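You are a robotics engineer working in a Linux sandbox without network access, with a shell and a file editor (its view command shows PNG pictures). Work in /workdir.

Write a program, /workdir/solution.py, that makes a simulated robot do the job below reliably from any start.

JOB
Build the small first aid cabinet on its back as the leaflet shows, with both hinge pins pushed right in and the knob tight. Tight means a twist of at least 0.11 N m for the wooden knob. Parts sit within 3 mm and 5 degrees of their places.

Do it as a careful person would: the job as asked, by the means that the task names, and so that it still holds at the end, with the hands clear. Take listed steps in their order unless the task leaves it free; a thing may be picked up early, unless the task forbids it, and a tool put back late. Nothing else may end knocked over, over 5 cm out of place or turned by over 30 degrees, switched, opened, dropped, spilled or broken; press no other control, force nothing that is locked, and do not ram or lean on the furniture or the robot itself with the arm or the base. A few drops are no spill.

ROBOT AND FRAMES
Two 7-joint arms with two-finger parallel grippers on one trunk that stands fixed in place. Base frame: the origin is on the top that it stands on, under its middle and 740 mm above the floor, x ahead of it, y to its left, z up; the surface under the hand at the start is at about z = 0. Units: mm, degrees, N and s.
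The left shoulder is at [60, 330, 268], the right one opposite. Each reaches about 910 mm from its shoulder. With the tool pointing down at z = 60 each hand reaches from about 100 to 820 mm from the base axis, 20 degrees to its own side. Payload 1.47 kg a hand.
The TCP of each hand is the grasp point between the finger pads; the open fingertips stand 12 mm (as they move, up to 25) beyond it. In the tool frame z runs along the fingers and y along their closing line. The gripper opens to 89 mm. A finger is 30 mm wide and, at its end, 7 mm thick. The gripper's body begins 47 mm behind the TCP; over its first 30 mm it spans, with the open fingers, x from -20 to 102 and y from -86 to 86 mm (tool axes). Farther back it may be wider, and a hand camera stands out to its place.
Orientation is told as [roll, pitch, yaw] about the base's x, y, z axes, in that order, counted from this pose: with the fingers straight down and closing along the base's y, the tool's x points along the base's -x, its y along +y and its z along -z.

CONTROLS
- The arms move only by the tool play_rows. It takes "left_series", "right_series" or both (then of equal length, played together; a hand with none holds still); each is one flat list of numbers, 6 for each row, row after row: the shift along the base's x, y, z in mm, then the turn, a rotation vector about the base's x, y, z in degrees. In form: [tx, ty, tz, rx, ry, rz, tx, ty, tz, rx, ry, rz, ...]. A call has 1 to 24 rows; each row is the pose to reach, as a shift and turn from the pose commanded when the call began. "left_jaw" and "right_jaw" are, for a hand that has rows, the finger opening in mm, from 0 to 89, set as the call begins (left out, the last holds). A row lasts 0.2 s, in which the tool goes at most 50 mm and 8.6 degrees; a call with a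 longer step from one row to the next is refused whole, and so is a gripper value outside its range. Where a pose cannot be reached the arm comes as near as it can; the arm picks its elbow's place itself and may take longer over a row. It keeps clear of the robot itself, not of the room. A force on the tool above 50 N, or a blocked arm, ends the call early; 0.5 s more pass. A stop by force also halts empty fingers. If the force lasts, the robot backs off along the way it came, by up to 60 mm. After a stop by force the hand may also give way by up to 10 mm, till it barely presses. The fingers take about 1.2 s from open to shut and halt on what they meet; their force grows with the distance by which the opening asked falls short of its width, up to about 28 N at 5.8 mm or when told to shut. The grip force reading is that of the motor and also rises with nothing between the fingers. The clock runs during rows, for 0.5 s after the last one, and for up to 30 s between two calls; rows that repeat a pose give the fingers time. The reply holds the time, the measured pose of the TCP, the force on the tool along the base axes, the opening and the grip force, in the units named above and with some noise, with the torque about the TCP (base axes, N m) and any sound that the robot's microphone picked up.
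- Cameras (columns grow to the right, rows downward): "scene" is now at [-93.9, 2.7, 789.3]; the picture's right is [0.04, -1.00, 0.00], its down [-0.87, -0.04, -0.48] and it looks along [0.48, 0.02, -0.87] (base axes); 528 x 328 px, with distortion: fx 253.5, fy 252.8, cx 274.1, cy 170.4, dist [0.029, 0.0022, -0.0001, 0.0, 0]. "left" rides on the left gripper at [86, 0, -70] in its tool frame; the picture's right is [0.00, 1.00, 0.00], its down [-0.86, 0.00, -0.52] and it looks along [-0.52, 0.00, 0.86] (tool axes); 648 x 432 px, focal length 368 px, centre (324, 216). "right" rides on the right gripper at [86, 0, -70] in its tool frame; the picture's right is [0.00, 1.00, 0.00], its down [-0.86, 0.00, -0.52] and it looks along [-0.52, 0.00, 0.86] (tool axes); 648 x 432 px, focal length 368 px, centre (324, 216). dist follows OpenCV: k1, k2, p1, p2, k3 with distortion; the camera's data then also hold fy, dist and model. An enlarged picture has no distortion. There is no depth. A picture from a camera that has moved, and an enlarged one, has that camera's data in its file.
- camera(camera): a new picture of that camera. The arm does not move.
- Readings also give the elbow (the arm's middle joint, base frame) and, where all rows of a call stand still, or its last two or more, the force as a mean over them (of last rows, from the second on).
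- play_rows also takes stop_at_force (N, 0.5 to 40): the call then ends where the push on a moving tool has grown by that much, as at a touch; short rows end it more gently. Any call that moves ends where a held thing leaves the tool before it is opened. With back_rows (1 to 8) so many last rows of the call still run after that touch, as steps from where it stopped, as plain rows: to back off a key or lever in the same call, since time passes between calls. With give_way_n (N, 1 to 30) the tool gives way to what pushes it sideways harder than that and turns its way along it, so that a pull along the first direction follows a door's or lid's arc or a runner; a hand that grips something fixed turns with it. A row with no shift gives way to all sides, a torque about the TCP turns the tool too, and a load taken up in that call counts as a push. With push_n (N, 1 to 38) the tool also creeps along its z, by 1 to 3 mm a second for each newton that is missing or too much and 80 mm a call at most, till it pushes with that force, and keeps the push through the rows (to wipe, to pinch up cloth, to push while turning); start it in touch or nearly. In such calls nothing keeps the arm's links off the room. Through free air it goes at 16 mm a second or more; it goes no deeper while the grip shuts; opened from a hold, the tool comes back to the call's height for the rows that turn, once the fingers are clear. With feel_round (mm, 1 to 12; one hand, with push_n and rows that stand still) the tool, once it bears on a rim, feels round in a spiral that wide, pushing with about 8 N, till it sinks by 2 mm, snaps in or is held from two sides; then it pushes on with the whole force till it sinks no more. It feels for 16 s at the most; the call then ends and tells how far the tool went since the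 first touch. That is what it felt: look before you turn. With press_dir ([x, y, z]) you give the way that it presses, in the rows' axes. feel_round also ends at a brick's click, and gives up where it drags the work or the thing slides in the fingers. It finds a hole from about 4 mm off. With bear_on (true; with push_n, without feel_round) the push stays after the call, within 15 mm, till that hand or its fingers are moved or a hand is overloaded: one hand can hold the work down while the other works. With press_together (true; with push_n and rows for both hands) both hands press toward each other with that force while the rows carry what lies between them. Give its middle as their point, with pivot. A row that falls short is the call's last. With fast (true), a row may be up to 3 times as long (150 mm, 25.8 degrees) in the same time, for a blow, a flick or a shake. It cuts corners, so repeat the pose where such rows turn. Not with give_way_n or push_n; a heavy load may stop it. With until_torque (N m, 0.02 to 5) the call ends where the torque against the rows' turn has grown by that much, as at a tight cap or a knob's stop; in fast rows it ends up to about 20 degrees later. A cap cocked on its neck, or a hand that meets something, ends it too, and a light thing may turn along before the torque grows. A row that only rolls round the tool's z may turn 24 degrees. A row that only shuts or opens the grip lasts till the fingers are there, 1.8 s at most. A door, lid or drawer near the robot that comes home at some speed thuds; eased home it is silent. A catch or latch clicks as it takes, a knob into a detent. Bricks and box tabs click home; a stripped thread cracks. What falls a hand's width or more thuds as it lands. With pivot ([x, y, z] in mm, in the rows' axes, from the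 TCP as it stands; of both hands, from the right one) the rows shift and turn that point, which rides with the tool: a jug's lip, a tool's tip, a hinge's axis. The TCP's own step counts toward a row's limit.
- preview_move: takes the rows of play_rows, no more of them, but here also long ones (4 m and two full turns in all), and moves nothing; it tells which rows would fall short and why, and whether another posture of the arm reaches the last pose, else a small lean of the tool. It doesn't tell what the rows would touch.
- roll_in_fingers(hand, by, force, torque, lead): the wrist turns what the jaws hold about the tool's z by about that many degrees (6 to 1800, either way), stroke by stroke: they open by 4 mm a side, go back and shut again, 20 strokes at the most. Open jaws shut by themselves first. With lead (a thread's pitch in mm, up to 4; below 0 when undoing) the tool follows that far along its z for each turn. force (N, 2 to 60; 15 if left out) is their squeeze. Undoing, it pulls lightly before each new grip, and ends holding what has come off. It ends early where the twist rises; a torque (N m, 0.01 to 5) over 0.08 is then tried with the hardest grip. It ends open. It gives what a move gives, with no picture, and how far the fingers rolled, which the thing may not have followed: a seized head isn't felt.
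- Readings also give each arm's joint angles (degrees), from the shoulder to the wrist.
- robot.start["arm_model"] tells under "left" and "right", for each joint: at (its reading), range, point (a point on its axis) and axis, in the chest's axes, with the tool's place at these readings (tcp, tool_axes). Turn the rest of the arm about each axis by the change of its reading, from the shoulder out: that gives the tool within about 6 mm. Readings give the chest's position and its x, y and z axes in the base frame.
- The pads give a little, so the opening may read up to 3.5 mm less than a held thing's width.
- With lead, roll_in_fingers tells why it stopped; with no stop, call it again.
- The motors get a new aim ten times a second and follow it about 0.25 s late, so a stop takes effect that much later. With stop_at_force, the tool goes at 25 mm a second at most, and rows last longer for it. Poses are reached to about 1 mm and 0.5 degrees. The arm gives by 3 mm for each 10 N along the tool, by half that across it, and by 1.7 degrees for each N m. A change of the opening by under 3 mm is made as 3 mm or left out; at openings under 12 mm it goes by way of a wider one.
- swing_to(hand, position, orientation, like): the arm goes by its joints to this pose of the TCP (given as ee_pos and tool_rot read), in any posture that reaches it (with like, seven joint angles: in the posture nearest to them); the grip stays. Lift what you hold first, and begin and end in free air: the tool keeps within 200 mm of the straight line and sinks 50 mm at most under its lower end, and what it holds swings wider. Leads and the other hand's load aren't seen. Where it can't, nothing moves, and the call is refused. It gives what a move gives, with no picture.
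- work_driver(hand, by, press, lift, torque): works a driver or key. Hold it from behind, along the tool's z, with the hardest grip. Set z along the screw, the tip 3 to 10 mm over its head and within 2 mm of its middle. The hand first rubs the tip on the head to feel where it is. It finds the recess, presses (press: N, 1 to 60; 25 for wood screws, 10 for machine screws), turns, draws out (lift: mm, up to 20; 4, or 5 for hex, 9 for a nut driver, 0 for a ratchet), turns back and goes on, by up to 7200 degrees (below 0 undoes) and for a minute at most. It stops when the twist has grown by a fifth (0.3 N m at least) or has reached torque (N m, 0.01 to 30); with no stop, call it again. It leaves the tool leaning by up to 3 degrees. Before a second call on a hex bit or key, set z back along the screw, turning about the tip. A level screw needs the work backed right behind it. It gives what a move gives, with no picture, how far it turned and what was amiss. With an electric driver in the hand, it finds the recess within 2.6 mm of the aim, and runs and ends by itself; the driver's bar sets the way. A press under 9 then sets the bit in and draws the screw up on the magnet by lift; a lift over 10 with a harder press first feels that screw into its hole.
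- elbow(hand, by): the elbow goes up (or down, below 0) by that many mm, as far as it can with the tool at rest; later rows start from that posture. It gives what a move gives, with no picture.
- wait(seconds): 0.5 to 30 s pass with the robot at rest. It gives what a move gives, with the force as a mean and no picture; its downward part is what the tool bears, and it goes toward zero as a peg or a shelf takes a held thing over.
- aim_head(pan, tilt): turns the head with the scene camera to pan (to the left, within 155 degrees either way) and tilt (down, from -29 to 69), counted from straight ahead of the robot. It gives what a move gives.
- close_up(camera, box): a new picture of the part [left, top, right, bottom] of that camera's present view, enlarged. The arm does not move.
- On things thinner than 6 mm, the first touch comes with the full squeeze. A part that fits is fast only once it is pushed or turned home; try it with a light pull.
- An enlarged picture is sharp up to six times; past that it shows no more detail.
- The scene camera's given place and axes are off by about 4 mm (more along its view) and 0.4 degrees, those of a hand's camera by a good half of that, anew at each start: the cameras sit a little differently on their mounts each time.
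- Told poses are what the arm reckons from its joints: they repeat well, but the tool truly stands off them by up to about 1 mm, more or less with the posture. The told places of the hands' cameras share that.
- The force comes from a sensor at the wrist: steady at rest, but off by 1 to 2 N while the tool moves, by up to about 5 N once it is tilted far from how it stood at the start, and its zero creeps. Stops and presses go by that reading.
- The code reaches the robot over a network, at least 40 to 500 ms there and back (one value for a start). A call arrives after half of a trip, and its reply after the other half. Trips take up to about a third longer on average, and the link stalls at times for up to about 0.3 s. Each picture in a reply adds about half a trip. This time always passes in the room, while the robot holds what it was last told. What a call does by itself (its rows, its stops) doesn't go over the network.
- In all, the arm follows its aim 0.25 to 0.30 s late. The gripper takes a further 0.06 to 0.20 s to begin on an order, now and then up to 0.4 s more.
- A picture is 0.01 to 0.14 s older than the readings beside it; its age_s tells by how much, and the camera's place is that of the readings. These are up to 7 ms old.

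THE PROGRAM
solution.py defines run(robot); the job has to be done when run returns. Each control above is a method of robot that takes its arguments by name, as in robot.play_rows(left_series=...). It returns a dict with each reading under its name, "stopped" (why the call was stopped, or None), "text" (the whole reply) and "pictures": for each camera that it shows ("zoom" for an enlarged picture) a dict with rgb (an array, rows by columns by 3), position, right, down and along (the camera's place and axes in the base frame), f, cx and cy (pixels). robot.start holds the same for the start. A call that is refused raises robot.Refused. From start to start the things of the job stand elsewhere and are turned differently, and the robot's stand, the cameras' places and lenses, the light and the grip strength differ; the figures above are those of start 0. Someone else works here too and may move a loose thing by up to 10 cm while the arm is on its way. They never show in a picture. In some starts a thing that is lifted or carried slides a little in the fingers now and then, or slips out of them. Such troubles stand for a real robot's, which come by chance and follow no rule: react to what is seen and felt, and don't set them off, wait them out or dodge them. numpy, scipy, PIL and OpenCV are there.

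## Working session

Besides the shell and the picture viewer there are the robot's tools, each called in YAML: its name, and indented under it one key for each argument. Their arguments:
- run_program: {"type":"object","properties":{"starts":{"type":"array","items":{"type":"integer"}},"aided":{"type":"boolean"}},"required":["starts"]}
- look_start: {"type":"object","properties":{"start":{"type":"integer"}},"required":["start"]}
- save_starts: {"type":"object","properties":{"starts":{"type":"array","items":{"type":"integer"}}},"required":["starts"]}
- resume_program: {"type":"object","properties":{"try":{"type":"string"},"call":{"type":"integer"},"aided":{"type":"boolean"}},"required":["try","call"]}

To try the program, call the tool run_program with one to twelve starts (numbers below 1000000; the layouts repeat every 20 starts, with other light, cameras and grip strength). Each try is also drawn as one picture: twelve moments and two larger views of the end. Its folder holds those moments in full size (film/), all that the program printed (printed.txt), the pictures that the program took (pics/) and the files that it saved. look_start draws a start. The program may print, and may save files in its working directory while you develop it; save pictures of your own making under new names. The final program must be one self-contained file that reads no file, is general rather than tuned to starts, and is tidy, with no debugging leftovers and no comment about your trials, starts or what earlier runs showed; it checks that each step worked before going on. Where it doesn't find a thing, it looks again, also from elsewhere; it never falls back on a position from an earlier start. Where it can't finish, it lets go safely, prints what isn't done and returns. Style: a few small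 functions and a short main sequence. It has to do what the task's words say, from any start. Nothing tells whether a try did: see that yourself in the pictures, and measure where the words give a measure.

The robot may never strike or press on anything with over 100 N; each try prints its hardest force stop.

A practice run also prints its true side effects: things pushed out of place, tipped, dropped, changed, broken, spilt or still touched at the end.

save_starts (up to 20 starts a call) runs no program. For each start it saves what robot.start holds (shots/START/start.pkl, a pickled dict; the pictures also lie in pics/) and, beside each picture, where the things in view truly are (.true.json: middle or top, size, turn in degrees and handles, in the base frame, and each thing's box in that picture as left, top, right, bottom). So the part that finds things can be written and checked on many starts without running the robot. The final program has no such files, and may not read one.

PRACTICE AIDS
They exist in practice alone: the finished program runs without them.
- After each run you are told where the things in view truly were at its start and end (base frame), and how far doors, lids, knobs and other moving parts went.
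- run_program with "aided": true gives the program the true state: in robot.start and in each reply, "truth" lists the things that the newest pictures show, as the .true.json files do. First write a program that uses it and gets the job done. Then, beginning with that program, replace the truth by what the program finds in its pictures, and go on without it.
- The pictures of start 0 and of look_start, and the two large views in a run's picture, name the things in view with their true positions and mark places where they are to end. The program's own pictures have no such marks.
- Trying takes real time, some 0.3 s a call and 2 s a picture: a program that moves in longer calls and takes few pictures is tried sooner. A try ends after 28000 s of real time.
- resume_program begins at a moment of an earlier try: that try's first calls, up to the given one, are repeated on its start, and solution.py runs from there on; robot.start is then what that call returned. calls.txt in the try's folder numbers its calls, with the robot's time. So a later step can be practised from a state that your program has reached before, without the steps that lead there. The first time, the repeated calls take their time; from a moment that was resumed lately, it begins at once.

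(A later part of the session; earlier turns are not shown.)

```bash
cd /workdir/dev; cat p4_job.py
```

```text
# ---------------------------------------------------------------- finding things

@dataclass
class Part:
    name: str
    shape: Shape
    area: tuple            # where the search begins, at the height of the waiting part's origin
    sure: float            # the likeness that counts as found
    width: float           # between the fingers
    grasp: tuple           # the grasp point's x and z from the origin, along the hand's axes
    depth: float           # how far it goes into its place
    gates: list            # the (x, y, z, yaw) from the back panel that its way leads through; it turns at the last
    alike: tuple = (0,)    # turns that leave it the same
    last: object = None    # where it was last held, as long as it is not built in


LOOSE, ANYHOW = (4, 4, 0.3, 0.1, 0.05, 2), (8, 8, 15, 3, 10, 5)
LOOKOUTS = [(0, 0, 90), (0, 0, 180), (0, -110, 90), (0, 110, 90), (110, 0, 180), (-80, 0, 135),
            (80, -160, 135), (80, 160, 135), (0, -220, 180), (0, 220, 180)]


def lookouts(hand, point, away, skip=0):
    """Yields pictures of the surroundings of a point, from one side after the other."""
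    hand.grip(89)
    for x, y, yaw in np.roll(LOOKOUTS, -skip, axis=0):
        view = hand.viewpoint(np.add(point, (x, y, 0)), away, yaw)
        with suppress(Blocked):
            if hand.reaches(view):
                hand.travel(view)
                yield hand.look()


def in_view(shape, T, pic):
    return pic.shows(apply(T, shape.seen_from(np.array([0, 0, 400.0]))[:, :3])).mean() > 0.8


def sightings(shape, height, pic, sure):
    """The level poses at a given height at which a picture shows the whole shape, the surest first."""
    fits = sorted((max((fit(shape, guess @ pose(yaw=turn), [pic], LOOSE) for turn in (0, 180)), key=lambda f: f[1])
                   for guess in search(shape, height, pic)), key=lambda f: -f[1])
    return [level(T) for T, like in fits if like > max(sure, 0.8 * fits[0][1]) and in_view(shape, T, pic)]


def mistaken(part, T, pics):
    """Whether what passes for an end board is as low as a shelf in the stand."""
    return part.shape is END_BOARD and abs(fit(END_BOARD, T, pics, (4, 4, 10, 0.1, 0.05, 2))[0][2, 3] - 71) < 3.5


def find(hand, cabinet, part, count, skip):
    """The pose of a waiting part, if one is seen; of several the outermost, but of shelves the foremost."""
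    found = []
    for pic in lookouts(hand, part.area, min(280 + np.ptp(part.shape.blocks[..., 0]), 420), skip):
        found += [T for T in sightings(part.shape, part.area[2], pic, part.sure)
                  if not cabinet.covers(T[:3, 3] * (1, 1, 0)) and not mistaken(part, T, [pic])
                  and all(distance(T, other[:3, 3]) > 10 for other in found)]
        if len(found) >= count:
            break
    return (min if part.shape is SHELF else max)(found[:count], key=cabinet.clearance, default=None)


def hunt(hand, cabinet, part, spot, skip):
    """The pose of a part that has strayed and may lie aslant on anything near a spot, if two pictures agree on one."""
    screens, tall = cabinet.screens(), -part.shape.blocks[0, 0, 2]
    for pic in lookouts(hand, (*spot[:2], 40 + tall), min(260 + np.ptp(part.shape.blocks[..., 0]), 420), skip):
        fits = [max((fit(part.shape, guess @ pose(yaw=turn), [pic], ANYHOW, screens, 6) for turn in (0, 180)), key=lambda f: f[1])
                for floor in (0, 20, 45, 75) for guess in search(part.shape, floor + tall, pic, count=4)]
        fits = [(T, like) for T, like in fits if like > 0.8 * part.sure and in_view(part.shape, T, pic)
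                and distance(T, spot) < 300 and not cabinet.includes(T)]
        if fits:
            T = max(fits, key=lambda f: f[1] - distance(f[0], spot) / 1000)[0]
            for other in itertools.islice(lookouts(hand, T[:3, 3], 260, 1), 2):
                U, like = fit(part.shape, T, [pic, other], ANYHOW, screens, 10)
                if like > 0.8 * part.sure and not cabinet.includes(U) and not mistaken(part, U, [pic, other]):
                    return level(U) if U[2, 2] > 0.999 else U
    return None


class Cabinet:
    """What is built so far, and the pose of its back panel."""

    def __init__(self):
        self.parts, self.pose = [(PANEL, np.eye(4))], pose(350, 0, 12, -90)

    def covers(self, points, margin=4):
        """Whether any of the points is in or under something that is built."""
        low, high = joined(self.parts).blocks.swapaxes(0, 1)
        p = apply(inv(self.pose), points).reshape(-1, 1, 3)
        return np.any(np.all(p < high + margin, -1) & np.all((p > low - margin)[..., :2], -1))

    def clearance(self, T):
        """How far a pose is from the back panel, seen from above."""
        return np.linalg.norm(np.maximum(abs(inv(self.pose) @ T)[:2, 3] - PANEL.blocks[0, 1, :2], 0))

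    def screens(self):
        return [(self.pose, joined(self.parts).blocks)]

    def includes(self, T):
        """Whether a pose is that of a part that is built in."""
        return any(np.linalg.norm((self.pose @ place - T)[:3, 3]) < 10 for _, place in self.parts)

    def locate(self, hand):
        top = max(place[2, 3] for _, place in self.parts)
        shape = joined([(shape, pose(z=-top) @ place) for shape, place in self.parts])
        for pic in lookouts(hand, self.pose[:3, 3] + (0, 0, top), 420):
            poses = sightings(shape, self.pose[2, 3] + top, pic, 0.5)
            if poses:
                turn = 180 * (abs(wrap(yaw_of(poses[0]) - yaw_of(self.pose))) > 90)
                self.pose = poses[0] @ pose(z=-top, yaw=turn)
                return
        raise Trouble("the cabinet is not to be seen")

    def refit(self, hand, pic, spread=(3, 3, 0.2, 0.05, 0.05, 1)):
        """Brings the pose up to date from a close picture; tells whether that shows the cabinet."""
        load = [(hand.now() @ hand.held, hand.part.shape.blocks)] if hand.part else []
        T, _ = fit(joined(self.parts), self.pose, [pic], spread, load)
        shows = likeness(joined(self.parts), T, pic, load, np.max) > 0.25
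        if shows:
            self.pose = pose(*T[:2, 3], self.pose[2, 3], yaw_of(T))
        return shows


def calibrate(hand, cabinet):
    """Learns how the camera sits on the hand from pictures of the bare back panel."""
    cabinet.locate(hand)
    pics = []
    for x, y, away, yaw, tilt in [(-60, 0, 340, 45, 5), (70, 30, 300, 45, 25), (0, 60, 280, 130, 15),
                                  (-70, 0, 300, 180, 25), (70, -20, 330, 180, 10), (0, -50, 300, 240, 20)]:
        hand.move(hand.viewpoint(apply(cabinet.pose, (x * hand.side, y, 0)), away, yaw, tilt))
        pics.append(hand.look())
    error, T = fit_mount(PANEL, cabinet.pose, pics)
    if min(likeness(PANEL, T, pic) for pic in pics) < 0.6:
        raise Trouble("the pictures of the back panel disagree")
    hand.mount, cabinet.pose = hand.mount @ error, level(T)
    hand.grip(0)
    hand.move(hand.viewpoint(cabinet.pose[:3, 3], 200, 180))
    across, light = hand.light_across_fingers([-18])
    hand.mount = pose(y=-np.clip(across[~light[0]][[0, -1]].mean(), -3, 3)) @ hand.mount


# ---------------------------------------------------------------- taking and carrying things

def hand_points():
    """Points on the outside of a hand that is ready to grip a rail."""
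    heights = np.r_[-25:35:4, 35:43, 60]
    widths = np.interp(heights, [-25, -18, 12, 16, 35, 42, 60], [18, 25, 25, 30, 46, 63, 56])
    flanks = [(x, s * y, z) for x in (-18, 0, 18) for s in (-1, 1) for y, z in zip(widths, heights)]
    return flanks + list(itertools.product(range(-102, 0, 10), range(-40, 41, 10), [45]))


def grasp_at(part, turn, pitch=0, roll=0):
    """The hand's pose from the part's. It leans about the fingertips, which on a rail must keep off the table."""
    rise = np.sin(np.radians(np.abs([pitch, roll]))) @ (15, 11) * (part.shape is RAIL)
    return pose(part.grasp[0], 0, part.grasp[1] - 25 + rise, 0, pitch, roll) @ pose(z=25, yaw=turn)


def way(cabinet, part, T, goal):
    """The corners of a low way: up from T, through the part's gates, round, and on to above the goal."""
    gates, corners = [cabinet.pose @ pose(*gate) for gate in part.gates], [T]
    if cabinet.covers(np.linspace(T[:3, 3], gates[0][:3, 3]) * (1, 1, 0)):
        del gates[:-1]
    for gate in gates:
        corners.append(gate @ pose(yaw=180 * (abs(wrap(yaw_of(gate) - yaw_of(corners[-1]))) > 90)))
    corners[0] = pose(*T[:2, 3], max(gates[0][2, 3], T[2, 3] + 10), yaw_of(T))
    goal = cabinet.pose @ goal
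    return corners + [pose(*spot[:2, 3], gates[-1][2, 3], yaw_of(goal)) for spot in (gates[-1], goal)]


def straddle(hand, cabinet, part, T, grasp):
    """Lowers the open fingers round a part after a last look; gives the pose at which that showed it."""
    hand.travel(T @ grasp @ pose(-20, 0, 65))
    hand.grip(part.width + 10)
    T, like = fit(part.shape, T, [hand.look()], LOOSE, cabinet.screens())
    if like < 0.35:
        raise Trouble(f"the {part.name} is not where it was seen")
    hand.move(T @ grasp @ pose(z=55))
    hand.push(-55 * (T @ grasp)[:3, 2], 6)
    if hand.gap(T @ grasp) > 2.5:
        raise Blocked(f"the fingers met something beside the {part.name}")
    return T


def take(hand, cabinet, part, T, grasp):
    T = straddle(hand, cabinet, part, T, grasp)
    if abs(hand.grip(0, T @ grasp) - part.width) > 2:
        hand.grip(part.width + 10)
        raise Trouble(f"the fingers missed the {part.name}")
    held = inv(hand.now()) @ T
    hand.held = pose(held[0, 3], 0, held[2, 3], 180 * round(yaw_of(held) / 180), -np.degrees(np.arcsin(held[2, 0])))
    hand.part = part


def slide_of_board(hand):
    """How far a board has slid down in the fingers: the lower it hangs, the narrower it looks between them."""
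    heights = np.arange(-14, 12, 2)
    across, light = hand.light_across_fingers(heights)
    between = np.maximum.accumulate(~light, 1) & np.maximum.accumulate(~light[:, ::-1], 1)[:, ::-1]
    spans = np.ptp(across) * np.mean(light & between, 1) / (70 - heights)
    return min(hand.part.width / max(np.percentile(spans, 75), 0.01) - 70 + hand.held[2, 3], 40)


def carry(hand, corners):
    """Takes the load slowly through the corners, and higher if it is seen to have slid or meets something."""
    lift = 0
    for corner in corners:
        hand.raise_elbow()
        for _ in range(14):
            goal = pose(z=lift) @ corner @ inv(hand.held)
            if hand.gap(goal) < 2:
                break
            path = hand.line(hand.now(), goal, 6, 6)[:22]
            met = hand.play(path + path[-1:], stop_at_force=15 if corner is corners[0] else 4)
            slid = slide_of_board(hand) - lift if hand.held[2, 3] > 5 else 0
            if met or slid > 5:
                hand.push((0, 0, max(slid, 4)), 15)
                lift += max(slid, 4)
        else:
            raise Trouble(f"the {hand.part.name} does not get through")


def manners(hands, cabinet, part, T, place, aside):
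    """Yields the (hand, grasp, turned place) by which a part can be brought: the nearer hand, upright and with the least twist first."""
    hands = sorted(hands, key=lambda hand: distance(T, hand.shoulder))
    rolls = (0, 8, -8) if part.shape is RAIL else (0,)
    for roll, (hand, other), pitch in itertools.product(rolls, (hands, hands[::-1]), (0, 10, -10, 16, -16)):
        other.park()
        ways = [(grasp_at(part, turn, pitch, roll), P, way(cabinet, part, T, P @ aside))
                for turn in (0, 180) for P in (place @ pose(yaw=same) for same in part.alike)]
        for grasp, P, corners in sorted(ways, key=lambda w: max(abs(hand.twist(U @ w[0])) for U in w[2])):
            if not cabinet.covers(apply(T @ grasp, hand_points())) and hand.reaches(*(U @ grasp for U in [T, *corners])):
                yield hand, grasp, P


def fetch(hands, cabinet, part, T, place, aside=np.eye(4)):
    """Brings a part to above and aside of its place. Gives the hand, and the place with the part turned as it is held."""
    for hand, grasp, P in itertools.islice(manners(hands, cabinet, part, T, place, aside), 8):
        with suppress(Blocked):
            take(hand, cabinet, part, T, grasp)
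        if hand.part:
            hand.way = way(cabinet, part, hand.now() @ hand.held, P @ aside)
            carry(hand, hand.way)
            return hand, P
    if part.shape is RAIL:
        rake(hands, cabinet, part, T)
    raise Trouble(f"no hand can bring the {part.name} from where it lies")


def rake(hands, cabinet, part, T):
    """Slides a rail away from the cabinet or the robot, with a hand that leans too far sideways to carry it."""
    for angle, stroke, (hand, other) in itertools.product((13, 17, 21, 25, 28), (35, 15), (hands, hands[::-1])):
        other.park()
        for side, turn in itertools.product((1, -1), (0, 180)):
            grasp, shift = grasp_at(part, turn, roll=side * angle), -side * stroke * level(T)[:3, 1]
            end = pose(*shift) @ T @ grasp
            if not cabinet.covers(apply(T @ grasp, hand_points())) and hand.reaches(T @ grasp, end, pose(z=160) @ end):
                with suppress(Blocked):
                    take(hand, cabinet, part, T, grasp)
                    hand.push(shift, 8)
                    return hand.let_go()


def put_back(hand):
    """Sets what the hand holds down, if it can where it came from."""
    with suppress(Trouble):
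        if hand.part:
            load, back = hand.now() @ hand.held, hand.way[::-1]
            back = back[np.argmin([distance(load, U[:3, 3]) for U in back]):]
            carry(hand, [pose(z=max((back[0] - load)[2, 3], 0)) @ load, *back])
    if hand.part:
        hand.push((0, 0, 20 - hand.now()[2, 3]), 5)
        hand.let_go()


# ---------------------------------------------------------------- putting things in

def line_up(hand, cabinet):
    """Brings the cabinet's pose up to date with a look past the load, from a little behind."""
    hand.grip(0)
    hand.move(hand.now() @ pose(-22, 0, 8), stride=8)
    if not cabinet.refit(hand, hand.look()):
        raise Trouble("the cabinet is not where it was seen")


def touch_down(hand, rest, force=2):
    """Lowers the load till it rests at a pose; that tells how low it hangs, even if it has slid in the fingers."""
    hand.shift_load(pose(z=max(hand.offset(rest)[2], 12)) @ rest, stride=8)
    if not hand.push((0, 0, -hand.offset(rest)[2] - 6), force, stride=1.8):
        raise Trouble(f"the {hand.part.name} meets nothing")
    hand.held = pose(z=-hand.offset(rest)[2]) @ hand.held


def probe(hand, mouth, tries=35):
    """Pecks at the likeliest spots round a pose till the load sinks; each miss makes its surroundings less likely."""
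    spots = np.mgrid[-3.4:3.5:0.2, -2:2.1:0.2, -0.8:0.81:0.2].reshape(3, -1).T
    odds = np.exp(-0.5 * np.sum((spots / (1.0, 0.6, 0.25)) ** 2, axis=1))
    for _ in range(tries):
        x, y, yaw = spots[odds.argmax()]
        hand.peck(mouth @ pose(x, y, 2.5, yaw) @ inv(hand.held), (0, 0, -7.5), 2)
        now = hand.offset(mouth)
        if now[2] < -3.5:
            return True
        odds *= 1 - 0.85 * np.exp(-0.5 * np.sum(((spots - now[[0, 1, 5]]) / (0.5, 0.4, 0.3)) ** 2, axis=1))
    return False


def insert(hand, cabinet, place):
    """Lets the load straight down into its place, and presses it home."""
    part = hand.part
    for _ in range(2):
        view = inv(cabinet.pose) @ hand.now()
        line_up(hand, cabinet)
        target = cabinet.pose @ place
        touch_down(hand, target @ pose(0, 4, part.depth))
        if probe(hand, target @ pose(z=part.depth)):
            hand.push((0, 0, -hand.offset(target)[2] - 4), 8)
            if hand.offset(target)[2] < 2:
                return
        hand.push((0, 0, part.depth + 10 - hand.offset(target)[2]), 15)
        hand.move(cabinet.pose @ view, stride=8)
    raise Trouble(f"the {part.name} does not go in")


def check(hand, cabinet, part, place):
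    """Looks from one side, if need be also from the other, whether the part sits in its place."""
    hand.grip(60)
    over, screens = pose(z=20) @ hand.now(), cabinet.screens()
    for side in np.array([60, -60]) * np.sign(apply(inv(over), cabinet.pose[:3, 3])[1]):
        hand.move(over @ pose(y=side))
        pic = hand.look()
        cabinet.parts.append((part.shape, place))
        cabinet.refit(hand, pic)
        T, _ = fit(part.shape, cabinet.pose @ place, [pic], (1.5, 1.5, 1, 0.05, 0.3, 0.5), screens, reach=2)
        if likeness(part.shape, T, pic, screens, np.max) > 0.5:
            return
        cabinet.parts.pop()
    raise Trouble(f"the {part.name} is not in its place")


def fit_board(hands, cabinet, part, place, T):
    beside = pose(y=30 * (len(cabinet.parts) < 3))  # a side would hide its own mortises
    hand, place = fetch(hands, cabinet, part, T, place, beside)
    insert(hand, cabinet, place)
    hand.let_go()
    return hand, place


def fit_door(hands, cabinet, part, place, T):
    """With the door ajar and aslant, one knuckle feels for the side's; then the other comes down and the door is laid flat."""
    def hinged(x, lift, ajar=14, slant=0):
        knuckle = pose(121.5, -97, 72)
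        return cabinet.pose @ knuckle @ pose(x, roll=ajar) @ pose(z=lift, pitch=slant) @ inv(knuckle) @ place

    hand, _ = fetch(hands, cabinet, part, T, place, pose(y=18))
    cabinet.refit(hand, hand.look())
    touch_down(hand, cabinet.pose @ place @ pose(y=18), force=5)
    hand.push((0, 0, 15), 15)
    hand.shift_load(hinged(-3.5, 20, slant=3), stride=8)
    if hand.push(-15 * hinged(0, 0)[:3, 2], 3, stride=2.2) or not hand.push(9 * cabinet.pose[:3, 0], 2, stride=1.2):
        raise Trouble("the door's knuckle does not find the side's")
    x = apply(inv(cabinet.pose) @ hand.now() @ hand.held, (121.5, -97, -6))[0] - 121.5
    rows = [*(hinged(x + 0.4, 5, slant=slant) for slant in (2.5, 2, 1.5, 1, 0.5, 0, 0)),
            *(hinged(x - 0.5, lift) for lift in (4, 3, 2, 1)), *(hinged(x - 0.5, 1, ajar) for ajar in range(12, -1, -2))]
    hand.play([U @ inv(hand.held) for U in rows], stop_at_force=8)
    hand.push((0, 0, -4), 4, stride=1.2)
    if hand.offset(cabinet.pose @ place)[2] > 2:
        raise Trouble("the door does not lie flat")
    hand.let_go()
    return hand, place


def feed(hand, cabinet, place, until):
    """Pushes a pin in short strokes as long as it gets on, watching the cabinet; gives how far it still stands out."""
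    before, out = np.inf, hand.offset(cabinet.pose @ place)[0]
    while until < out < before - 1.5:
        hand.push(-5 * (cabinet.pose @ place)[:3, 0], 3.5, stride=1.8)
        cabinet.refit(hand, hand.look(), (5, 0.02, 0.2, 0.02, 0.02, 0.01))
        before, out = out, hand.offset(cabinet.pose @ place)[0]
    return out


def start_pin(hand, cabinet, place):
    """Feeds the held pin into both knuckles; gives how far it then stands out."""
    view = inv(cabinet.pose) @ hand.now() @ hand.held
    for y, z in (0, 0), (0, 2), (0, -2), (1.5, 0), (-1.5, 0), (0, 4):
        line_up(hand, cabinet)
        axis = (cabinet.pose @ place)[:3, 0]
        hand.shift_load(pose(*58 * axis) @ cabinet.pose @ view, stride=8)
        hand.peck(cabinet.pose @ place @ pose(45, y, z) @ inv(hand.held), -2 * axis, 5)
        out = feed(hand, cabinet, place, 5)
        if out < 9:
            hand.let_go()
            return out
        hand.push(axis * (48 - out), 15)
        hand.push((0, 0, view[2, 3] - place[2, 3]), 15)
        hand.shift_load(cabinet.pose @ view, stride=8)
    raise Trouble("the pin does not go in")


def fit_pin(hands, cabinet, part, place, T):
    """Starts a pin, unless it is in the knuckles already, and pushes it home with the shut fingertips."""
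    hand, (out, *off_axis) = hands[0], apply(inv(cabinet.pose @ place), T[:3, 3])
    if np.hypot(*off_axis) > 5:
        hand, _ = fetch(hands, cabinet, part, T, place, pose(-10))
        out = start_pin(hand, cabinet, place)
    touch = min((pose(30, 0, 20, turn) for turn in (0, 180)), key=lambda U: abs(hand.twist(cabinet.pose @ place @ U)))
    hand.held = inv(touch)
    hand.shift_load(cabinet.pose @ place @ pose(out + 5, 0, 50))
    hand.grip(0)
    if hand.push((0, 0, -50), 5) or feed(hand, cabinet, place, -2) > 3.5:
        raise Trouble("the pin does not go right in")
    hand.push(5 * (cabinet.pose @ place)[:3, 0], 15)
    hand.let_go()
    return hand, place


def fit_knob(hands, cabinet, part, place, T):
    """Sets the knob on the door's stud, unless it is there already, and turns it till it is tight."""
    hand, T = hands[0], pose(*T[:3, 3], 90)
    if distance(T, (cabinet.pose @ place)[:3, 3]) > 5:
        hand, _ = fetch(hands, cabinet, part, T, place)
        insert(hand, cabinet, pose(z=6) @ place)
    else:
        take(hand, cabinet, part, T, grasp_at(part, 90))
    hand.part, start = None, hand.now()
    for _ in range(5):
        hand.reading = hand.robot.roll_in_fingers(hand=hand.name, by=1800, force=15, torque=0.16, lead=1.0)
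        if hand.reading["stopped"]:
            break
        hand.move(pose(z=(hand.now() - start)[2, 3]) @ start)
    if "twist" not in str(hand.reading["stopped"]) or hand.offset(cabinet.pose @ place)[2] > 4:
        raise Trouble("the knob does not come tight")
    hand.let_go()
    return hand, place


# ---------------------------------------------------------------- the job

STAND = 330, 290
PLAIN_PART = Part("plain side", PLAIN_SIDE, (*STAND, 79), 0.88, 12, (0, -20), 11, [(0, -83, 104, 90)])
HINGE_PART = Part("hinge side", HINGE_SIDE, (*STAND, 79), 0.88, 12, (0, -20), 11, [(-190, -83, 104, 90), (0, -83, 104, 90)])
END_PART = Part("end board", END_BOARD, (*STAND, 79), 0.8, 12, (0, -18), 66, [(-165, 0, 144, 90)], (0, 180))
SHELF_PART = Part("shelf", SHELF, (*STAND, 71), 0.8, 12, (0, -16), 66,
                  [(-175, 0, 86, 90), (-175, 0, 136, 90), (-126, 0, 136, 90)])
DIVIDER_PART = Part("divider", DIVIDER, (320, -470, 55), 0.68, 9, (0, -10), 58,
                    [(175, 83, 88, 90), (175, 83, 128, 90), (0, 83, 128, 90)], (0, 180))
RAIL_PART = Part("rail", RAIL, (190, -20, 12), 0.8, 12, (0, 14.5), 12, [(0, -125, 92, 0), (0, 0, 92, 0)], (0, 180))
DOOR_PART = Part("door", DOOR, (360, -280, 30), 0.75, 66, (0, 19), 12, [(0, 18, 104, 90)])
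PIN_PART = Part("hinge pin", PIN, (240, -450, 13), 0.68, 12, (18, 20), 39,
                [(240, 0, 30, 0), (240, 0, 106, 0), (110, -70, 106, 0)])
KNOB_PART = Part("knob", KNOB, (480, -420, 30), 0.78, 30, (0, 9), 6, [(215, 70, 42, 0), (215, 70, 136, 0)])

# In the leaflet's order: the hand that looks for the part, how it goes in, the part, and its place.
STEPS = [("left", fit_board, PLAIN_PART, pose(0, SIDE_Y, 66, 180)),
         ("left", fit_board, HINGE_PART, pose(0, -SIDE_Y, 66)),
         *(("left", fit_board, END_PART, pose(x, 0, 66, 90)) for x in END_X[::-1]),
         *(("left", fit_board, SHELF_PART, pose(x, 0, 58, 90 * np.sign(x))) for x in SHELF_X),
         ("right", fit_board, DIVIDER_PART, pose(0, 0, 50)),
         *(("right", fit_board, RAIL_PART, pose(x, 0, 66, 90)) for x in RAIL_X),
         ("right", fit_door, DOOR_PART, pose(0, 0, 78)),
         ("right", fit_pin, PIN_PART, pose(140, -97, 72)),
         ("right", fit_pin, PIN_PART, pose(-140, -97, 72, 180)),
         ("right", fit_knob, KNOB_PART, pose(0, 70.5, 108, 90))]


def persist(hands, action, attempts=8):
    """Tries an action again, with empty hands, as long as it meets trouble."""
    for attempt in range(attempts):
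        try:
            for hand in hands:
                put_back(hand)
                hand.park()
            return action(attempt)
        except (Trouble, hands[0].robot.Refused) as trouble:
            last = trouble
    raise Trouble(last)


def look_for(hands, cabinet, part, count, attempt):
    """Looks for a part where it was last held, where it waits, and round the cabinet."""
    T = None if part.last is None else hunt(hands[0], cabinet, part, part.last[:3, 3], attempt - 1)
    T = find(hands[0], cabinet, part, count, attempt) if T is None else T
    T = hunt(hands[0], cabinet, part, cabinet.pose[:3, 3], attempt) if T is None else T
    if T is None:
        raise Trouble(f"no {part.name} is to be seen")
    return T


def add(hands, cabinet, step, count, attempt):
    _, put_in, part, place = step
    if attempt:
        cabinet.locate(hands[0])
    hand, place = put_in(hands, cabinet, part, place, look_for(hands, cabinet, part, count, attempt))
    check(hand, cabinet, part, place)
    part.last = None


def run(robot):
    left, right = Hand(robot, "left"), Hand(robot, "right")
    pairs = {"left": (left, right), "right": (right, left)}
    cabinet, to_do = Cabinet(), list(STEPS)
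    try:
        for hands in ((right, left), (left, right)):
            persist(hands, lambda attempt: calibrate(hands[0], cabinet))
        while to_do:
            hands, count = pairs[to_do[0][0]], sum(step[2] is to_do[0][2] for step in to_do)
            persist(hands, lambda attempt: add(hands, cabinet, to_do[0], count, attempt))
            del to_do[0]
    except Trouble as trouble:
        print(f"Stopped: {trouble}. Not done: {', '.join(step[2].name for step in to_do)}.")
    try:
        persist((right, left), lambda attempt: right.park())
    except Trouble as trouble:
        print(f"The hands are not put aside: {trouble}.")
```

```bash
cd /workdir/dev; cat lg; cat devtools.py; ls /workdir; ls /workdir/runs | tail -3; ./lg 40 20 1330 1700 | cut -c1-200 | head -120
```

```text
#!/bin/bash
# lg run start t0 t1 [pattern]
awk -v a=$3 -v b=$4 '$1>=a && $1<=b' /workdir/runs/$(printf %03d $1)_start$2/log.txt | sed 's/  */ /g; s/\[ /[/g; s/ \]/]/g; s/stopped in row \([0-9]*\) ([a-z]* hand): the force on the tool changed/STOP\1/; s/{.stop_at_force.: \([0-9.]*\)}/touch=\1/' | grep -E "${5:-.}" | cut -c1-${W:-210}

# ---- dev only
import pickle as _pk, functools as _ft, time as _time
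np.set_printoptions(precision=2,suppress=True,linewidth=200)
PICS=[]; FITS=[]; _LOG=open('log.txt','w'); _T=[0]
def log(*a): print(f'{_T[0]:7.1f}',*a,file=_LOG); _LOG.flush()
def say(*a): log(*a); print(f'{_T[0]:.0f}',*a)
def xyy(T): return np.r_[T[:3,3],Rotation.from_matrix(T[:3,:3]).as_euler('xyz',degrees=True)]
def from_xyy(v): return pose(*v[:3],v[5],v[4],v[3])
def _name(shape): return next((k for k,v in globals().items() if v is shape),'joined')
_look=Hand.look
def _lk(self,*a,**k):
    rb=self.robot; got={}
    class R:
        def camera(s,**k): got.update(rb.camera(**k)); return got
    self.robot=R()
    try: p=_look(self,*a,**k)
    finally: self.robot=rb
    t=got.get('truth'); t=t['things'] if isinstance(t,dict) else t
    PICS.append(dict(jpg=cv2.imencode('.png',p.rgb.astype(np.uint8))[1] if 0 else None,f=p.f,cx=p.centre[0]+.5,cy=p.centre[1]+.5,camera=p.camera.copy(),screens=p.screens,hand=self.name,tool=self.now(),t=self.reading['t'],truth=t,
        held=self.held if self.part else None,part=self.part and self.part.name))
    p.n=len(PICS)-1; log('PIC',p.n,self.name,xyy(self.now()))
    if self.part and t:
        H=self.now()@self.held; b=self.part.shape.blocks; lo,hi=b[:,0].min(0),b[:,1].max(0)
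        c=[x for x in t if self.part.name.split()[-1] in x['name']]
        if c:
            x=min(c,key=lambda x:np.linalg.norm(x['centre']-H[:3,3]))
            log('  INHAND',self.part.name,p.n,apply(inv(H),x['centre']).round(1),'tilt',x['tilt'])
    return p
Hand.look=_lk
_fit=fit
def fit(shape,guess,pics,spread,screens=(),reach=4.0):
    T,like=_fit(shape,guess,pics,spread,screens,reach); pic=pics[-1]
    import sys; who=sys._getframe(1).f_code.co_name
    if who[0]!='<':
        log('  FIT',who,_name(shape),'pic',pic.n,'moved',as_step(inv(guess)@T),f'like {like:.2f}','->',xyy(T))
        FITS.append(dict(who=who,shape=_name(shape),n=pic.n,guess=guess,T=T,like=like,spread=spread,screens=screens,reach=reach,built=len(_CAB[0].parts)))
    elif like>.55: log('     cand',_name(shape),pic.n,f'{like:.2f}',xyy(T).round(1))
    return T,like
_play=Hand.play
def _pl(self,poses,**o):
    jaw=None
    try: return _play(self,poses,**o)
    finally:
        _T[0]=self.reading['t']; _N[0]+=1
        extra=[l for l in self.reading['text'].split('\n') if l and not l.startswith(('left_','right_','chest','head ','t:','stopped','truth')) and 'joints allow' not in l]
        log(f"{self.name[0]} n={len(poses)}",'' if jaw is None else f'jaw={jaw}',o or '','goal',xyy(poses[-1]),'err',as_step(inv(poses[-1])@self.now()),'F',self.read('contact_force'),'M',self.read('ft_torque'),'w',self.read('grip_width'),'q7',self.read('joint angles')[6],(self.reading['stopped'] or '').replace('approached as far as the arm can','')[:170],*[e[:200] for e in extra])
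Hand.play=_pl; _N=[0]; _CAB=[]
_ci=Cabinet.__init__
def _cin(self): _ci(self); _CAB.append(self)
Cabinet.__init__=_cin
def _tinit(self,*a): Exception.__init__(self,*a); (log if isinstance(self,Blocked) else say)('TROUBLE',*a)
Trouble.__init__=_tinit
_reaches=Hand.reaches
def _rc(self,goal,*f):
    r=_reaches(self,goal,*f)
    if not r: log('  no reach',self.name,xyy(goal))
    return r
Hand.reaches=_rc
def _traced(f):
    @_ft.wraps(f)
    def g(*a,**k):
        log('>>',f.__name__,*[x.name for x in a if isinstance(x,(Part,Hand))]); return f(*a,**k)
    return g
for _n in 'find hunt calibrate take insert check rake'.split(): globals()[_n]=_traced(globals()[_n])
_lik=likeness
def likeness(shape,T,pic,screens=(),pick=np.min):
    r=_lik(shape,T,pic,screens,pick)
    if pick is np.max and _name(shape)!='joined': log('  LIKE',_name(shape),pic.n,f'{r:.2f}')
    return r
_fm=fit_mount
def fit_mount(*a):
    e,T=_fm(*a); log('MOUNT',as_step(e),xyy(T)); return e,T
_offset=Hand.offset
def _of(hand,target):
    r=_offset(hand,target); import sys; log('  offset',hand.part and hand.part.name,r,sys._getframe(1).f_code.co_name); return r
Hand.offset=_of
_ds=Hand.light_across_fingers
def _dsp(hand,z):
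    a,l=_ds(hand,z)
    if len(z)==1: r=a[~l[0]][[0,-1]]; log('TIPS',hand.name,r,r.mean().round(2))
    return a,l
Hand.light_across_fingers=_dsp
_ns=slide_of_board
def slide_of_board(hand):
    r=_ns(hand); log('SLID' if r>5 else '  slide',hand.part.name,round(r,1)); return r
_pr=probe
def probe(hand,mouth,*a):
    n=_N[0]; r=_pr(hand,mouth,*a); log('PROBE',hand.name,hand.part.name,r,_N[0]-n,_offset(hand,mouth)[[0,1,5]]); return r
_run=run
def run(robot):
    _roll=robot.roll_in_fingers
    class Proxy:
        def __getattr__(s,k): return getattr(robot,k)
        def preview_move(s,**k):
            r=robot.preview_move(**k)
            if 'short' in r['text']: log('  PREVIEW',len(list(k.values())[0])//6,r['text'].replace('\n',' ')[:330])
            return r
        def roll_in_fingers(s,**k):
            r=_roll(**k); _T[0]=r['t']; log('ROLL',r['stopped'],r['right_ee_pos'],r['right_grip_width'],[l for l in r['text'].split('\n') if 'roll' in l]); return r
    try: _run(Proxy())
    except Exception as e:
        import traceback; log(traceback.format_exc()); print('CRASH',repr(e))
    finally: _pk.dump(dict(pics=PICS,fits=FITS,parts=[(_name(s),p) for s,p in _CAB[0].parts]),open('dump.pkl','wb')); print('end',_T[0],len(PICS),'pics')
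dev
pics
runs
shots
solution.py
start0
tab.py
040_start31
040_start32
040_start33
 1330.5 r n=8 touch=15 goal [297. 249.2 138.37 -0.4 -0.3 -91.6] err [0.51 -0.39 0.23 -0. 0. 0.] F [0. 0.9 -0.8] M [-0.1 0. 0.01] w 11.6 q7 -17.4 
 1333.1 r n=10 goal [294.92 190.74 137.6 0.2 -0.1 -91.87] err [-0.84 -0.54 0. 0. -0.1 0.28] F [-0.1 1. -0.9] M [-0.11 -0.01 0.] w 11.6 q7 -19.3 
 1333.9 r n=1 {'right_jaw': 0.0} goal [294.4 191.6 137.6 0.2 -0.2 -91.6] err [-0. 0.1 -0. 0. 0. 0.] F [-0.1 1. -0.9] M [-0.11 -0.01 -0.01] w 11.6 q7 -19.3 
 1335.5 r n=5 goal [295.09 213.62 145.52 0.2 -0.2 -91.6] err [0.21 0.22 -0.32 0. 0. 0.] F [0.1 1. -0.8] M [-0.13 0. -0.02] w 11.6 q7 -18.3 
 1335.5 PIC 138 right [295.3 213.4 145.2 0.2 -0.2 -91.6]
 1335.5 INHAND hinge pin 138 [-11.9 0.5 0.1] tilt 12
 1335.5 FIT refit joined pic 138 moved [0.15 -0.47 -0.16 0. 0.05 0.23] like 0.73 -> [386.62 39.33 11.24 0. 0.05 -91.65]
 1337.7 r n=7 goal [295.5 248.21 137.6 0.2 -0.1 -91.64] err [0.9 0.52 -0.1 -0.1 0.3 -0.46] F [0.1 1.1 -0.8] M [-0.12 -0.01 0.01] w 11.6 q7 -16.4 
 1340.4 r n=6 touch=5 goal [295.46 243.55 105.73 0. -0.1 -91.65] err [-0.85 -0.09 0.37 0.1 -0.1 0.45] F [-0.2 1.1 -0.8] M [-0.15 -0.03 0.01] w 11.6 q7 -16.9 
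 1340.4 offset hinge pin [43.81 -0.09 2.4 -0.1 0.1 0.45] feed
 1341.8 r n=4 touch=3.5 goal [295.26 239.4 106.1 0.1 -0.2 -91.2] err [-0.19 -0.26 -0.1 -0. 0. -0.] F [0. 0.8 -0.8] M [-0.09 -0.01 0.01] w 11.6 q7 -17.0 
 1341.8 PIC 139 right [295. 239.6 106. 0.1 -0.2 -91.2]
 1341.8 INHAND hinge pin 139 [-11.1 0.4 0.3] tilt 13
 1341.8 FIT refit joined pic 139 moved [-0.47 0. 0.11 -0. 0. -0.] like 0.57 -> [386.63 39.8 11.52 -0. 0. -91.65]
 1341.8 offset hinge pin [38.54 0.17 2.3 -0.1 0.1 0.45] feed
 1343.4 r n=4 touch=3.5 goal [294.86 234.6 106. 0.1 -0.2 -91.2] err [0.69 0.46 -0.3 -0. 0. -0.] F [0.1 1. -1.1] M [-0.13 0.03 0.01] w 11.6 q7 -17.2 
 1343.4 PIC 140 right [295.3 233.9 105.7 0.1 -0.2 -91.2]
 1343.4 INHAND hinge pin 140 [-11.4 -0.3 0.6] tilt 13
 1343.4 FIT refit joined pic 140 moved [0.28 0. 0.12 -0. 0.01 -0.] like 0.59 -> [386.63 39.52 11.53 -0. 0.01 -91.65]
 1343.4 offset hinge pin [33.13 -0.29 2. -0.1 0.1 0.45] feed
 1345.0 r n=4 touch=3.5 goal [295.16 228.9 105.7 0.1 -0.2 -91.2] err [0.1 -0.05 -0.2 0. 0.2 -0.] F [0.2 1.9 -2.2] M [-0.05 -0.01 0.01] w 11.6 q7 -17.4 
 1345.0 PIC 141 right [295.1 228.8 105.5 0.1 0. -91.2]
 1345.0 INHAND hinge pin 141 [-11.3 0.5 -0.1] tilt 13
 1345.0 FIT refit joined pic 141 moved [-0.35 0. 0.11 0. 0.01 -0.] like 0.48 -> [386.64 39.87 11.51 0. 0.01 -91.65]
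 1345.0 offset hinge pin [27.74 -0.24 1.74 -0.1 -0.1 0.45] feed
 1346.5 r n=4 touch=3.5 goal [294.96 223.8 105.5 0.1 0. -91.2] err [0.1 0.15 -0.1 -0. -0.1 0.] F [0.4 1.7 -2.9] M [-0.01 -0.01 0.] w 11.6 q7 -17.6 
 1346.5 PIC 142 right [295.1 223.7 105.4 0.1 -0.1 -91.2]
 1346.5 INHAND hinge pin 142 [-11.2 0.5 -0.1] tilt 13
 1346.5 FIT refit joined pic 142 moved [0.19 0. 0.1 0. 0.01 -0.] like 0.70 -> [386.63 39.67 11.51 0. 0.01 -91.65]
 1346.5 offset hinge pin [22.8 -0.38 1.67 -0.1 0. 0.45] feed
 1348.1 r n=4 touch=3.5 goal [294.96 218.7 105.4 0.1 -0.1 -91.2] err [-0.7 -0.07 0.4 0. 0.1 -0.] F [0.4 2.6 -3.] M [-0.03 -0.01 0.02] w 11.6 q7 -17.8 
 1348.1 PIC 143 right [294.9 219.4 105.8 0.1 0. -91.2]
 1348.1 INHAND hinge pin 143 [-10.9 0.3 -0.4] tilt 13
 1348.1 FIT refit joined pic 143 moved [0.42 0. 0.27 -0. 0.01 0.] like 0.80 -> [386.62 39.26 11.67 -0. 0.01 -91.65]
 1348.1 offset hinge pin [18.95 -0.31 2.04 -0.1 -0.1 0.45] feed
 1349.6 r n=4 touch=3.5 goal [294.76 214.4 105.8 0.1 0. -91.2] err [-0.09 -0.26 -0.6 -0. 0. -0.] F [0.3 2.5 -2.8] M [-0.04 -0.02 0.] w 11.6 q7 -17.9 
 1349.6 PIC 144 right [294.5 214.5 105.2 0.1 0. -91.2]
 1349.6 INHAND hinge pin 144 [-11. -0.1 0.2] tilt 13
 1349.6 FIT refit joined pic 144 moved [-0.58 0. 0.29 -0. 0.01 -0.] like 0.95 -> [386.64 39.84 11.7 -0. 0.01 -91.65]
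 1349.6 offset hinge pin [13.45 -0.04 1.44 -0.1 -0.1 0.45] feed
 1351.2 r n=4 touch=3.5 goal [294.36 209.5 105.2 0.1 0. -91.2] err [-1.88 -0.9 -0.1 -0. -0.1 0.] F [0.1 0.3 -2.6] M [-0.13 -0.02 -0.01] w 11.6 q7 -18.0 STOP4 by as much as was asked; the commanded pos
 1351.2 PIC 145 right [293.5 211.4 105.1 0.1 -0.1 -91.2]
 1351.2 INHAND hinge pin 145 [-11.9 -0.1 0.2] tilt 13
 1351.2 FIT refit joined pic 145 moved [1.59 -0. 0.24 -0. 0.01 0.] like 0.91 -> [386.59 38.25 11.65 -0. 0.01 -91.65]
 1351.2 offset hinge pin [11.88 0.86 1.37 -0.1 0. 0.45] feed
 1352.7 r n=4 touch=3.5 goal [293.36 206.4 105.1 0.1 -0.1 -91.2] err [-4.08 -0.64 0.41 0. 0.2 0.1] F [0.4 0.8 -2.9] M [-0.07 0.03 0.] w 11.6 q7 -18.0 STOP4 by as much as was asked; the commanded pose 
 1352.7 PIC 146 right [292.8 210.5 105.5 0.1 0.1 -91.1]
 1352.7 INHAND hinge pin 146 [-11.1 0.3 -0.1] tilt 13
 1352.7 FIT refit joined pic 146 moved [0.77 0. 0.18 -0. 0.01 -0.] like 0.47 -> [386.57 37.49 11.59 -0. 0.01 -91.65]
 1352.7 offset hinge pin [11.8 1.51 1.7 -0.1 -0.2 0.55] feed
 1355.2 r n=9 touch=15 goal [293.84 246.68 105.5 0.1 0.1 -91.1] err [-0.32 0.35 1.1 0.1 0.1 0.1] F [0.1 0.8 -0.8] M [-0.09 0. -0.01] w 11.6 q7 -16.7 
 1357.4 r n=8 touch=15 goal [294.2 247. 140.47 0.2 0.2 -91.] err [-0.19 -0.4 -0.07 -0. -0. 0.] F [0.1 0.8 -0.9] M [-0.11 0.02 0.] w 11.6 q7 -16.9 
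 1360.0 r n=10 goal [293.78 188.4 137.6 0.2 -0.1 -91.65] err [0.2 0.02 0.1 0. -0.1 0.05] F [0.3 1.1 -0.8] M [-0.13 0.05 0.] w 11.6 q7 -18.8 
 1360.8 r n=1 {'right_jaw': 0.0} goal [293.8 188.2 137.7 0.2 -0.2 -91.6] err [-0. -0. -0.1 0. 0. 0.] F [0.3 1. -0.8] M [-0.11 0.06 0.] w 11.6 q7 -18.8 
 1362.4 r n=5 goal [294.39 210.22 145.52 0.2 -0.2 -91.6] err [0.52 0.03 0.37 0. 0. 0.] F [-0.1 1.2 -0.7] M [-0.14 -0.02 -0.01] w 11.6 q7 -17.8 
 1362.4 PIC 147 right [294.4 209.7 145.9 0.2 -0.2 -91.6]
 1362.4 INHAND hinge pin 147 [-11.2 -0.4 -0.6] tilt 13
 1362.4 FIT refit joined pic 147 moved [-4.39 -1.61 0.03 0.01 0.05 -0.51] like 0.69 -> [385.09 41.92 11.43 0.01 0.05 -92.16]
 1364.8 r n=8 goal [295.83 251.61 137.6 0.2 -0.1 -92.15] err [-0.18 -0.24 -0.4 -0. 0.3 0.15] F [0.1 1. -0.9] M [-0.11 0.01 0.01] w 11.6 q7 -15.7 
 1367.7 r n=6 touch=5 goal [295.75 246.94 101.73 0. -0.1 -92.16] err [-0.38 0.64 0.27 0.1 -0.2 -0.34] F [-0.3 1.3 -0.6] M [-0.16 -0.04 0.01] w 11.6 q7 -15.0 
 1367.7 offset hinge pin [43.31 -0.56 -1.67 -0.1 0.2 -0.34] feed
 1369.1 r n=4 touch=3.5 goal [296.21 242.3 102. 0.1 -0.3 -92.5] err [-0.3 0.18 0.5 -0. 0.1 -0.] F [0.2 3.6 -0.3] M [-0.11 0. 0.] w 11.6 q7 -15.2 
 1369.1 PIC 148 right [296.4 242.6 102.5 0.1 -0.2 -92.5]
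 1369.1 INHAND hinge pin 148 [-11.1 0.1 -0.2] tilt 13
 1369.1 FIT refit joined pic 148 moved [-0.65 -0. 0.16 -0. 0.01 0.] like 0.78 -> [385.11 42.57 11.57 -0. 0.01 -92.16]
 1369.1 offset hinge pin [38. -0.74 -1.2 -0.1 0.1 -0.34] feed
 1370.6 r n=4 touch=3.5 goal [296.21 237.6 102.5 0.1 -0.2 -92.5] err [-3.17 -0.75 -0.19 0. 0.1 0.1] F [0. 1.2 -0.7] M [-0.14 -0.01 0.01] w 11.6 q7 -15.2 STOP4 by as much as was asked; the commanded po
 1370.6 PIC 149 right [295.6 240.8 102.3 0.1 -0.1 -92.4]
 1370.6 INHAND hinge pin 149 [-11.3 0.4 -1.] tilt 13
 1370.6 FIT refit joined pic 149 moved [1.34 -0. 0.07 -0. 0. 0.] like 0.73 -> [385.06 41.23 11.48 -0. 0. -92.16]
 1370.6 offset hinge pin [37.55 -0.04 -1.43 -0.1 0. -0.24] feed
 1372.1 r n=4 touch=15 goal [295.99 251.24 102.3 0.1 -0.1 -92.4] err [-0.24 -0.4 0.8 -0. -0. -0.] F [0. 0.9 -0.6] M [-0.1 -0.02 0.] w 11.6 q7 -14.9 
 1374.3 r n=8 touch=15 goal [295.6 251.5 136.97 0.1 -0.1 -92.4] err [-0.41 0.28 0.43 0.1 0.1 -0.] F [0. 1. -0.7] M [-0.11 0. -0.01] w 11.6 q7 -15.2 
 1376.9 r n=10 goal [293.61 192.96 137.6 0.2 -0.1 -92.15] err [0.07 -0.31 -0.4 -0.1 -0. -0.25] F [0.1 1.2 -0.5] M [-0.16 0.03 -0.01] w 11.6 q7 -17.4 
 1377.7 r n=1 {'right_jaw': 0.0} goal [293.3 192.9 137.2 0.1 -0.1 -92.4] err [-0. -0. -0.1 -0. -0. -0.] F [0.1 1.3 -0.6] M [-0.17 0.03 -0.01] w 11.6 q7 -17.4 
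 1379.3 r n=5 goal [294.21 214.9 145.06 0.1 -0.1 -92.4] err [0.78 0.32 -0.26 0. 0.1 -0.] F [0. 0.9 -0.5] M [-0.1 0. 0.] w 11.6 q7 -16.6 
 1379.3 PIC 150 right [294.5 214.1 144.8 0.1 0. -92.4]
 1379.3 INHAND hinge pin 150 [-11.7 0.3 -0.4] tilt 13
 1379.3 FIT refit joined pic 150 moved [0.58 -0.11 -0.22 -0. 0.06 0.51] like 0.86 -> [384.93 40.65 11.19 -0. 0.06 -91.65]
 1381.5 r n=7 goal [293.81 249.53 137.6 0.2 -0.1 -91.64] err [-0.17 0.09 0.6 -0.1 0.1 0.24] F [-0.2 0.8 -0.6] M [-0.09 -0.03 0.01] w 11.6 q7 -15.8 
 1384.3 r n=6 touch=5 goal [292.27 244.91 103.73 0. -0.1 -91.65] err [-0.68 -0.09 -0.43 0.1 -0.4 0.25] F [-0.1 1. -0.5] M [-0.11 -0.01 0.] w 11.6 q7 -15.3 
 1384.3 offset hinge pin [43.54 1.47 -0.3 -0.1 0.4 0.25] feed
 1385.8 r n=4 touch=3.5 goal [292.06 240.6 103.3 0.1 -0.5 -91.4] err [0.4 -0.05 -0.1 -0. 0. 0.] F [0. 1.1 -0.5] M [-0.13 0.01 0.] w 11.6 q7 -15.4 
 1385.8 PIC 151 right [292. 240.2 103.2 0.1 -0.5 -91.4]
 1385.8 INHAND hinge pin 151 [-11.6 0.3 -1.1] tilt 12
 1385.8 FIT refit joined pic 151 moved [0.03 0. 0.16 0. 0.01 -0.] like 0.91 -> [384.93 40.62 11.57 0. 0.01 -91.65]
 1385.8 offset hinge pin [38.17 1.52 -0.4 -0.1 0.4 0.25] feed
 1387.1 r n=4 touch=3.5 goal [291.86 235.2 103.2 0.1 -0.5 -91.4] err [-4.69 -0.17 0.14 0. 0.2 0.1] F [0.1 0.9 -0.5] M [-0.09 0. 0.01] w 11.6 q7 -15.5 STOP3 by as much as was asked; the commanded pose 
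 1387.1 PIC 152 right [291.8 239.9 103.3 0.1 -0.3 -91.3]
 1387.1 INHAND hinge pin 152 [-11.3 0.2 -1.1] tilt 13
 1387.1 FIT refit joined pic 152 moved [0.23 0. 0.15 -0. 0.01 0.] like 0.89 -> [384.92 40.39 11.55 -0. 0.01 -91.65]
 1387.1 offset hinge pin [38.16 1.68 -0.37 -0.1 0.2 0.35] feed
 1388.5 r n=3 touch=15 goal [292.08 249.73 103.3 0.1 -0.3 -91.3] err [-0.17 0.11 0. 0.1 -0. -0.5] F [0.1 1. -0.6] M [-0.11 0.01 0.01] w 11.6 q7 -14.7 
 1390.7 r n=8 touch=15 goal [292.2 249.9 137.17 0.2 -0.3 -91.8] err [0.2 0.11 0.53 0. 0.1 -0.] F [0.1 0.9 -0.7] M [-0.11 0.02 0.] w 11.6 q7 -15.1 
 1393.3 r n=10 goal [292.13 191.3 137.6 0.2 -0.1 -91.64] err [0.3 -0.02 -0.4 -0. -0.2 -0.16] F [0.1 1.1 -0.3] M [-0.13 0.01 0.] w 11.6 q7 -17.6 
 1394.1 r n=1 {'right_jaw': 0.0} goal [292.1 191. 137.2 0.2 -0.3 -91.8] err [-0.1 -0. -0.1 0. 0. 0.] F [0.1 1. -0.3] M [-0.11 0.01 0.] w 11.6 q7 -17.6 
 1395.7 r n=5 goal [292.76 213.13 144.98 0.2 -0.3 -91.8] err [0.12 0.34 0.01 0. 0.1 0.5] F [-0.1 1.2 -0.8] M [-0.14 -0.01 -0.01] w 11.6 q7 -17.0 
 1395.7 PIC 153 right [293.1 213. 145. 0.2 -0.2 -91.3]
 1395.7 INHAND hinge pin 153 [-11.5 0.5 -0.7] tilt 13
 1395.7 FIT refit joined pic 153 moved [0.27 0.33 -0.02 0. 0.06 0.22] like 0.73 -> [385.24 40.11 11.39 0. 0.06 -91.43]
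 1397.8 r n=7 goal [293.32 248.64 137.6 0.2 -0.1 -91.42] err [0.06 -0.82 0.1 0. -0.1 0.12] F [0. 0.7 -0.7] M [-0.08 0. 0.01] w 11.6 q7 -15.4 
 1400.7 r n=6 touch=5 goal [294.8 243.94 103.73 0. -0.1 -91.43] err [-0.36 0.19 0.07 0.1 -0.1 -0.47] F [-0.2 1.1 -0.7] M [-0.12 -0.01 -0.02] w 11.6 q7 -14.8 
 1400.7 offset hinge pin [43.33 -1.58 0.1 -0.1 0.1 -0.47] feed
 1402.0 r n=4 touch=3.5 goal [294.88 239.3 103.8 0.1 -0.2 -91.9] err [-0.12 0.72 0.1 -0. 0. -0.] F [0. 1.6 -0.6] M [-0.11 -0.04 0.01] w 11.6 q7 -15.0 
 1402.0 PIC 154 right [295.6 239.4 103.9 0.1 -0.2 -91.9]
 1402.0 INHAND hinge pin 154 [-11.9 0.6 -0.6] tilt 13
 1402.0 FIT refit joined pic 154 moved [-0.35 0. 0.18 -0. 0.01 -0.] like 0.58 -> [385.25 40.47 11.58 -0. 0.01 -91.43]
 1402.0 offset hinge pin [38.09 -2.3 0.2 -0.1 0.1 -0.47] feed
 1403.5 r n=4 touch=3.5 goal [295.48 234.4 103.9 0.1 -0.2 -91.9] err [-3.98 -0.51 0.41 0.1 0.3 0.1] F [0. 0.8 -0.6] M [-0.09 0.02 0.01] w 11.6 q7 -15.1 STOP4 by as much as was asked; the commanded pos
 1403.5 PIC 155 right [295.1 238.4 104.3 0.2 0.1 -91.8]
 1403.5 INHAND hinge pin 155 [-11. 0.3 -0.9] tilt 13
 1403.5 FIT refit joined pic 155 moved [1.03 -0. 0.11 -0. 0. 0.] like 0.32 -> [385.23 39.44 11.52 -0. 0. -91.43]
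 1403.5 offset hinge pin [38.21 -1.89 0.5 -0.2 -0.2 -0.37] feed
 1404.8 r n=3 touch=15 goal [295.34 248.19 104.3 0.2 0.1 -91.8] err [-0.31 0.05 -0.1 0. -0. 0.] F [-0.1 1. -0.7] M [-0.12 -0.01 0.] w 11.6 q7 -14.7 
 1407.0 r n=8 touch=15 goal [295.4 248.5 138.07 0.2 0.1 -91.8] err [0.2 -0.09 0.33 0. -0. 0.] F [0.2 1.2 -0.6] M [-0.15 0.03 0.] w 11.6 q7 -15.1 
 1409.6 r n=10 goal [291.85 189.99 137.6 0.2 -0.1 -91.42] err [-0.21 0.04 -0.2 0. -0.2 0.12] F [0.2 0.8 -0.8] M [-0.09 0.04 0.] w 11.6 q7 -17.7 
 1410.4 r n=1 {'right_jaw': 0.0} goal [291.9 190.2 137.4 0.2 -0.3 -91.3] err [-0.1 0.1 0.1 0. 0. -0.] F [0.2 0.8 -0.8] M [-0.09 0.03 -0.01] w 11.6 q7 -17.7 
 1412.0 r n=5 goal [292.47 212.34 145.38 0.2 -0.3 -91.3] err [-0.16 -0.08 0.02 0. 0. -0.] F [-0.1 1. -0.8] M [-0.12 -0.02 -0.01] w 11.6 q7 -16.7 
 1412.0 PIC 156 right [292.4 212.5 145.4 0.2 -0.3 -91.3]
 1412.0 INHAND hinge pin 156 [-11.9 -0.2 -1.2] tilt 12
```

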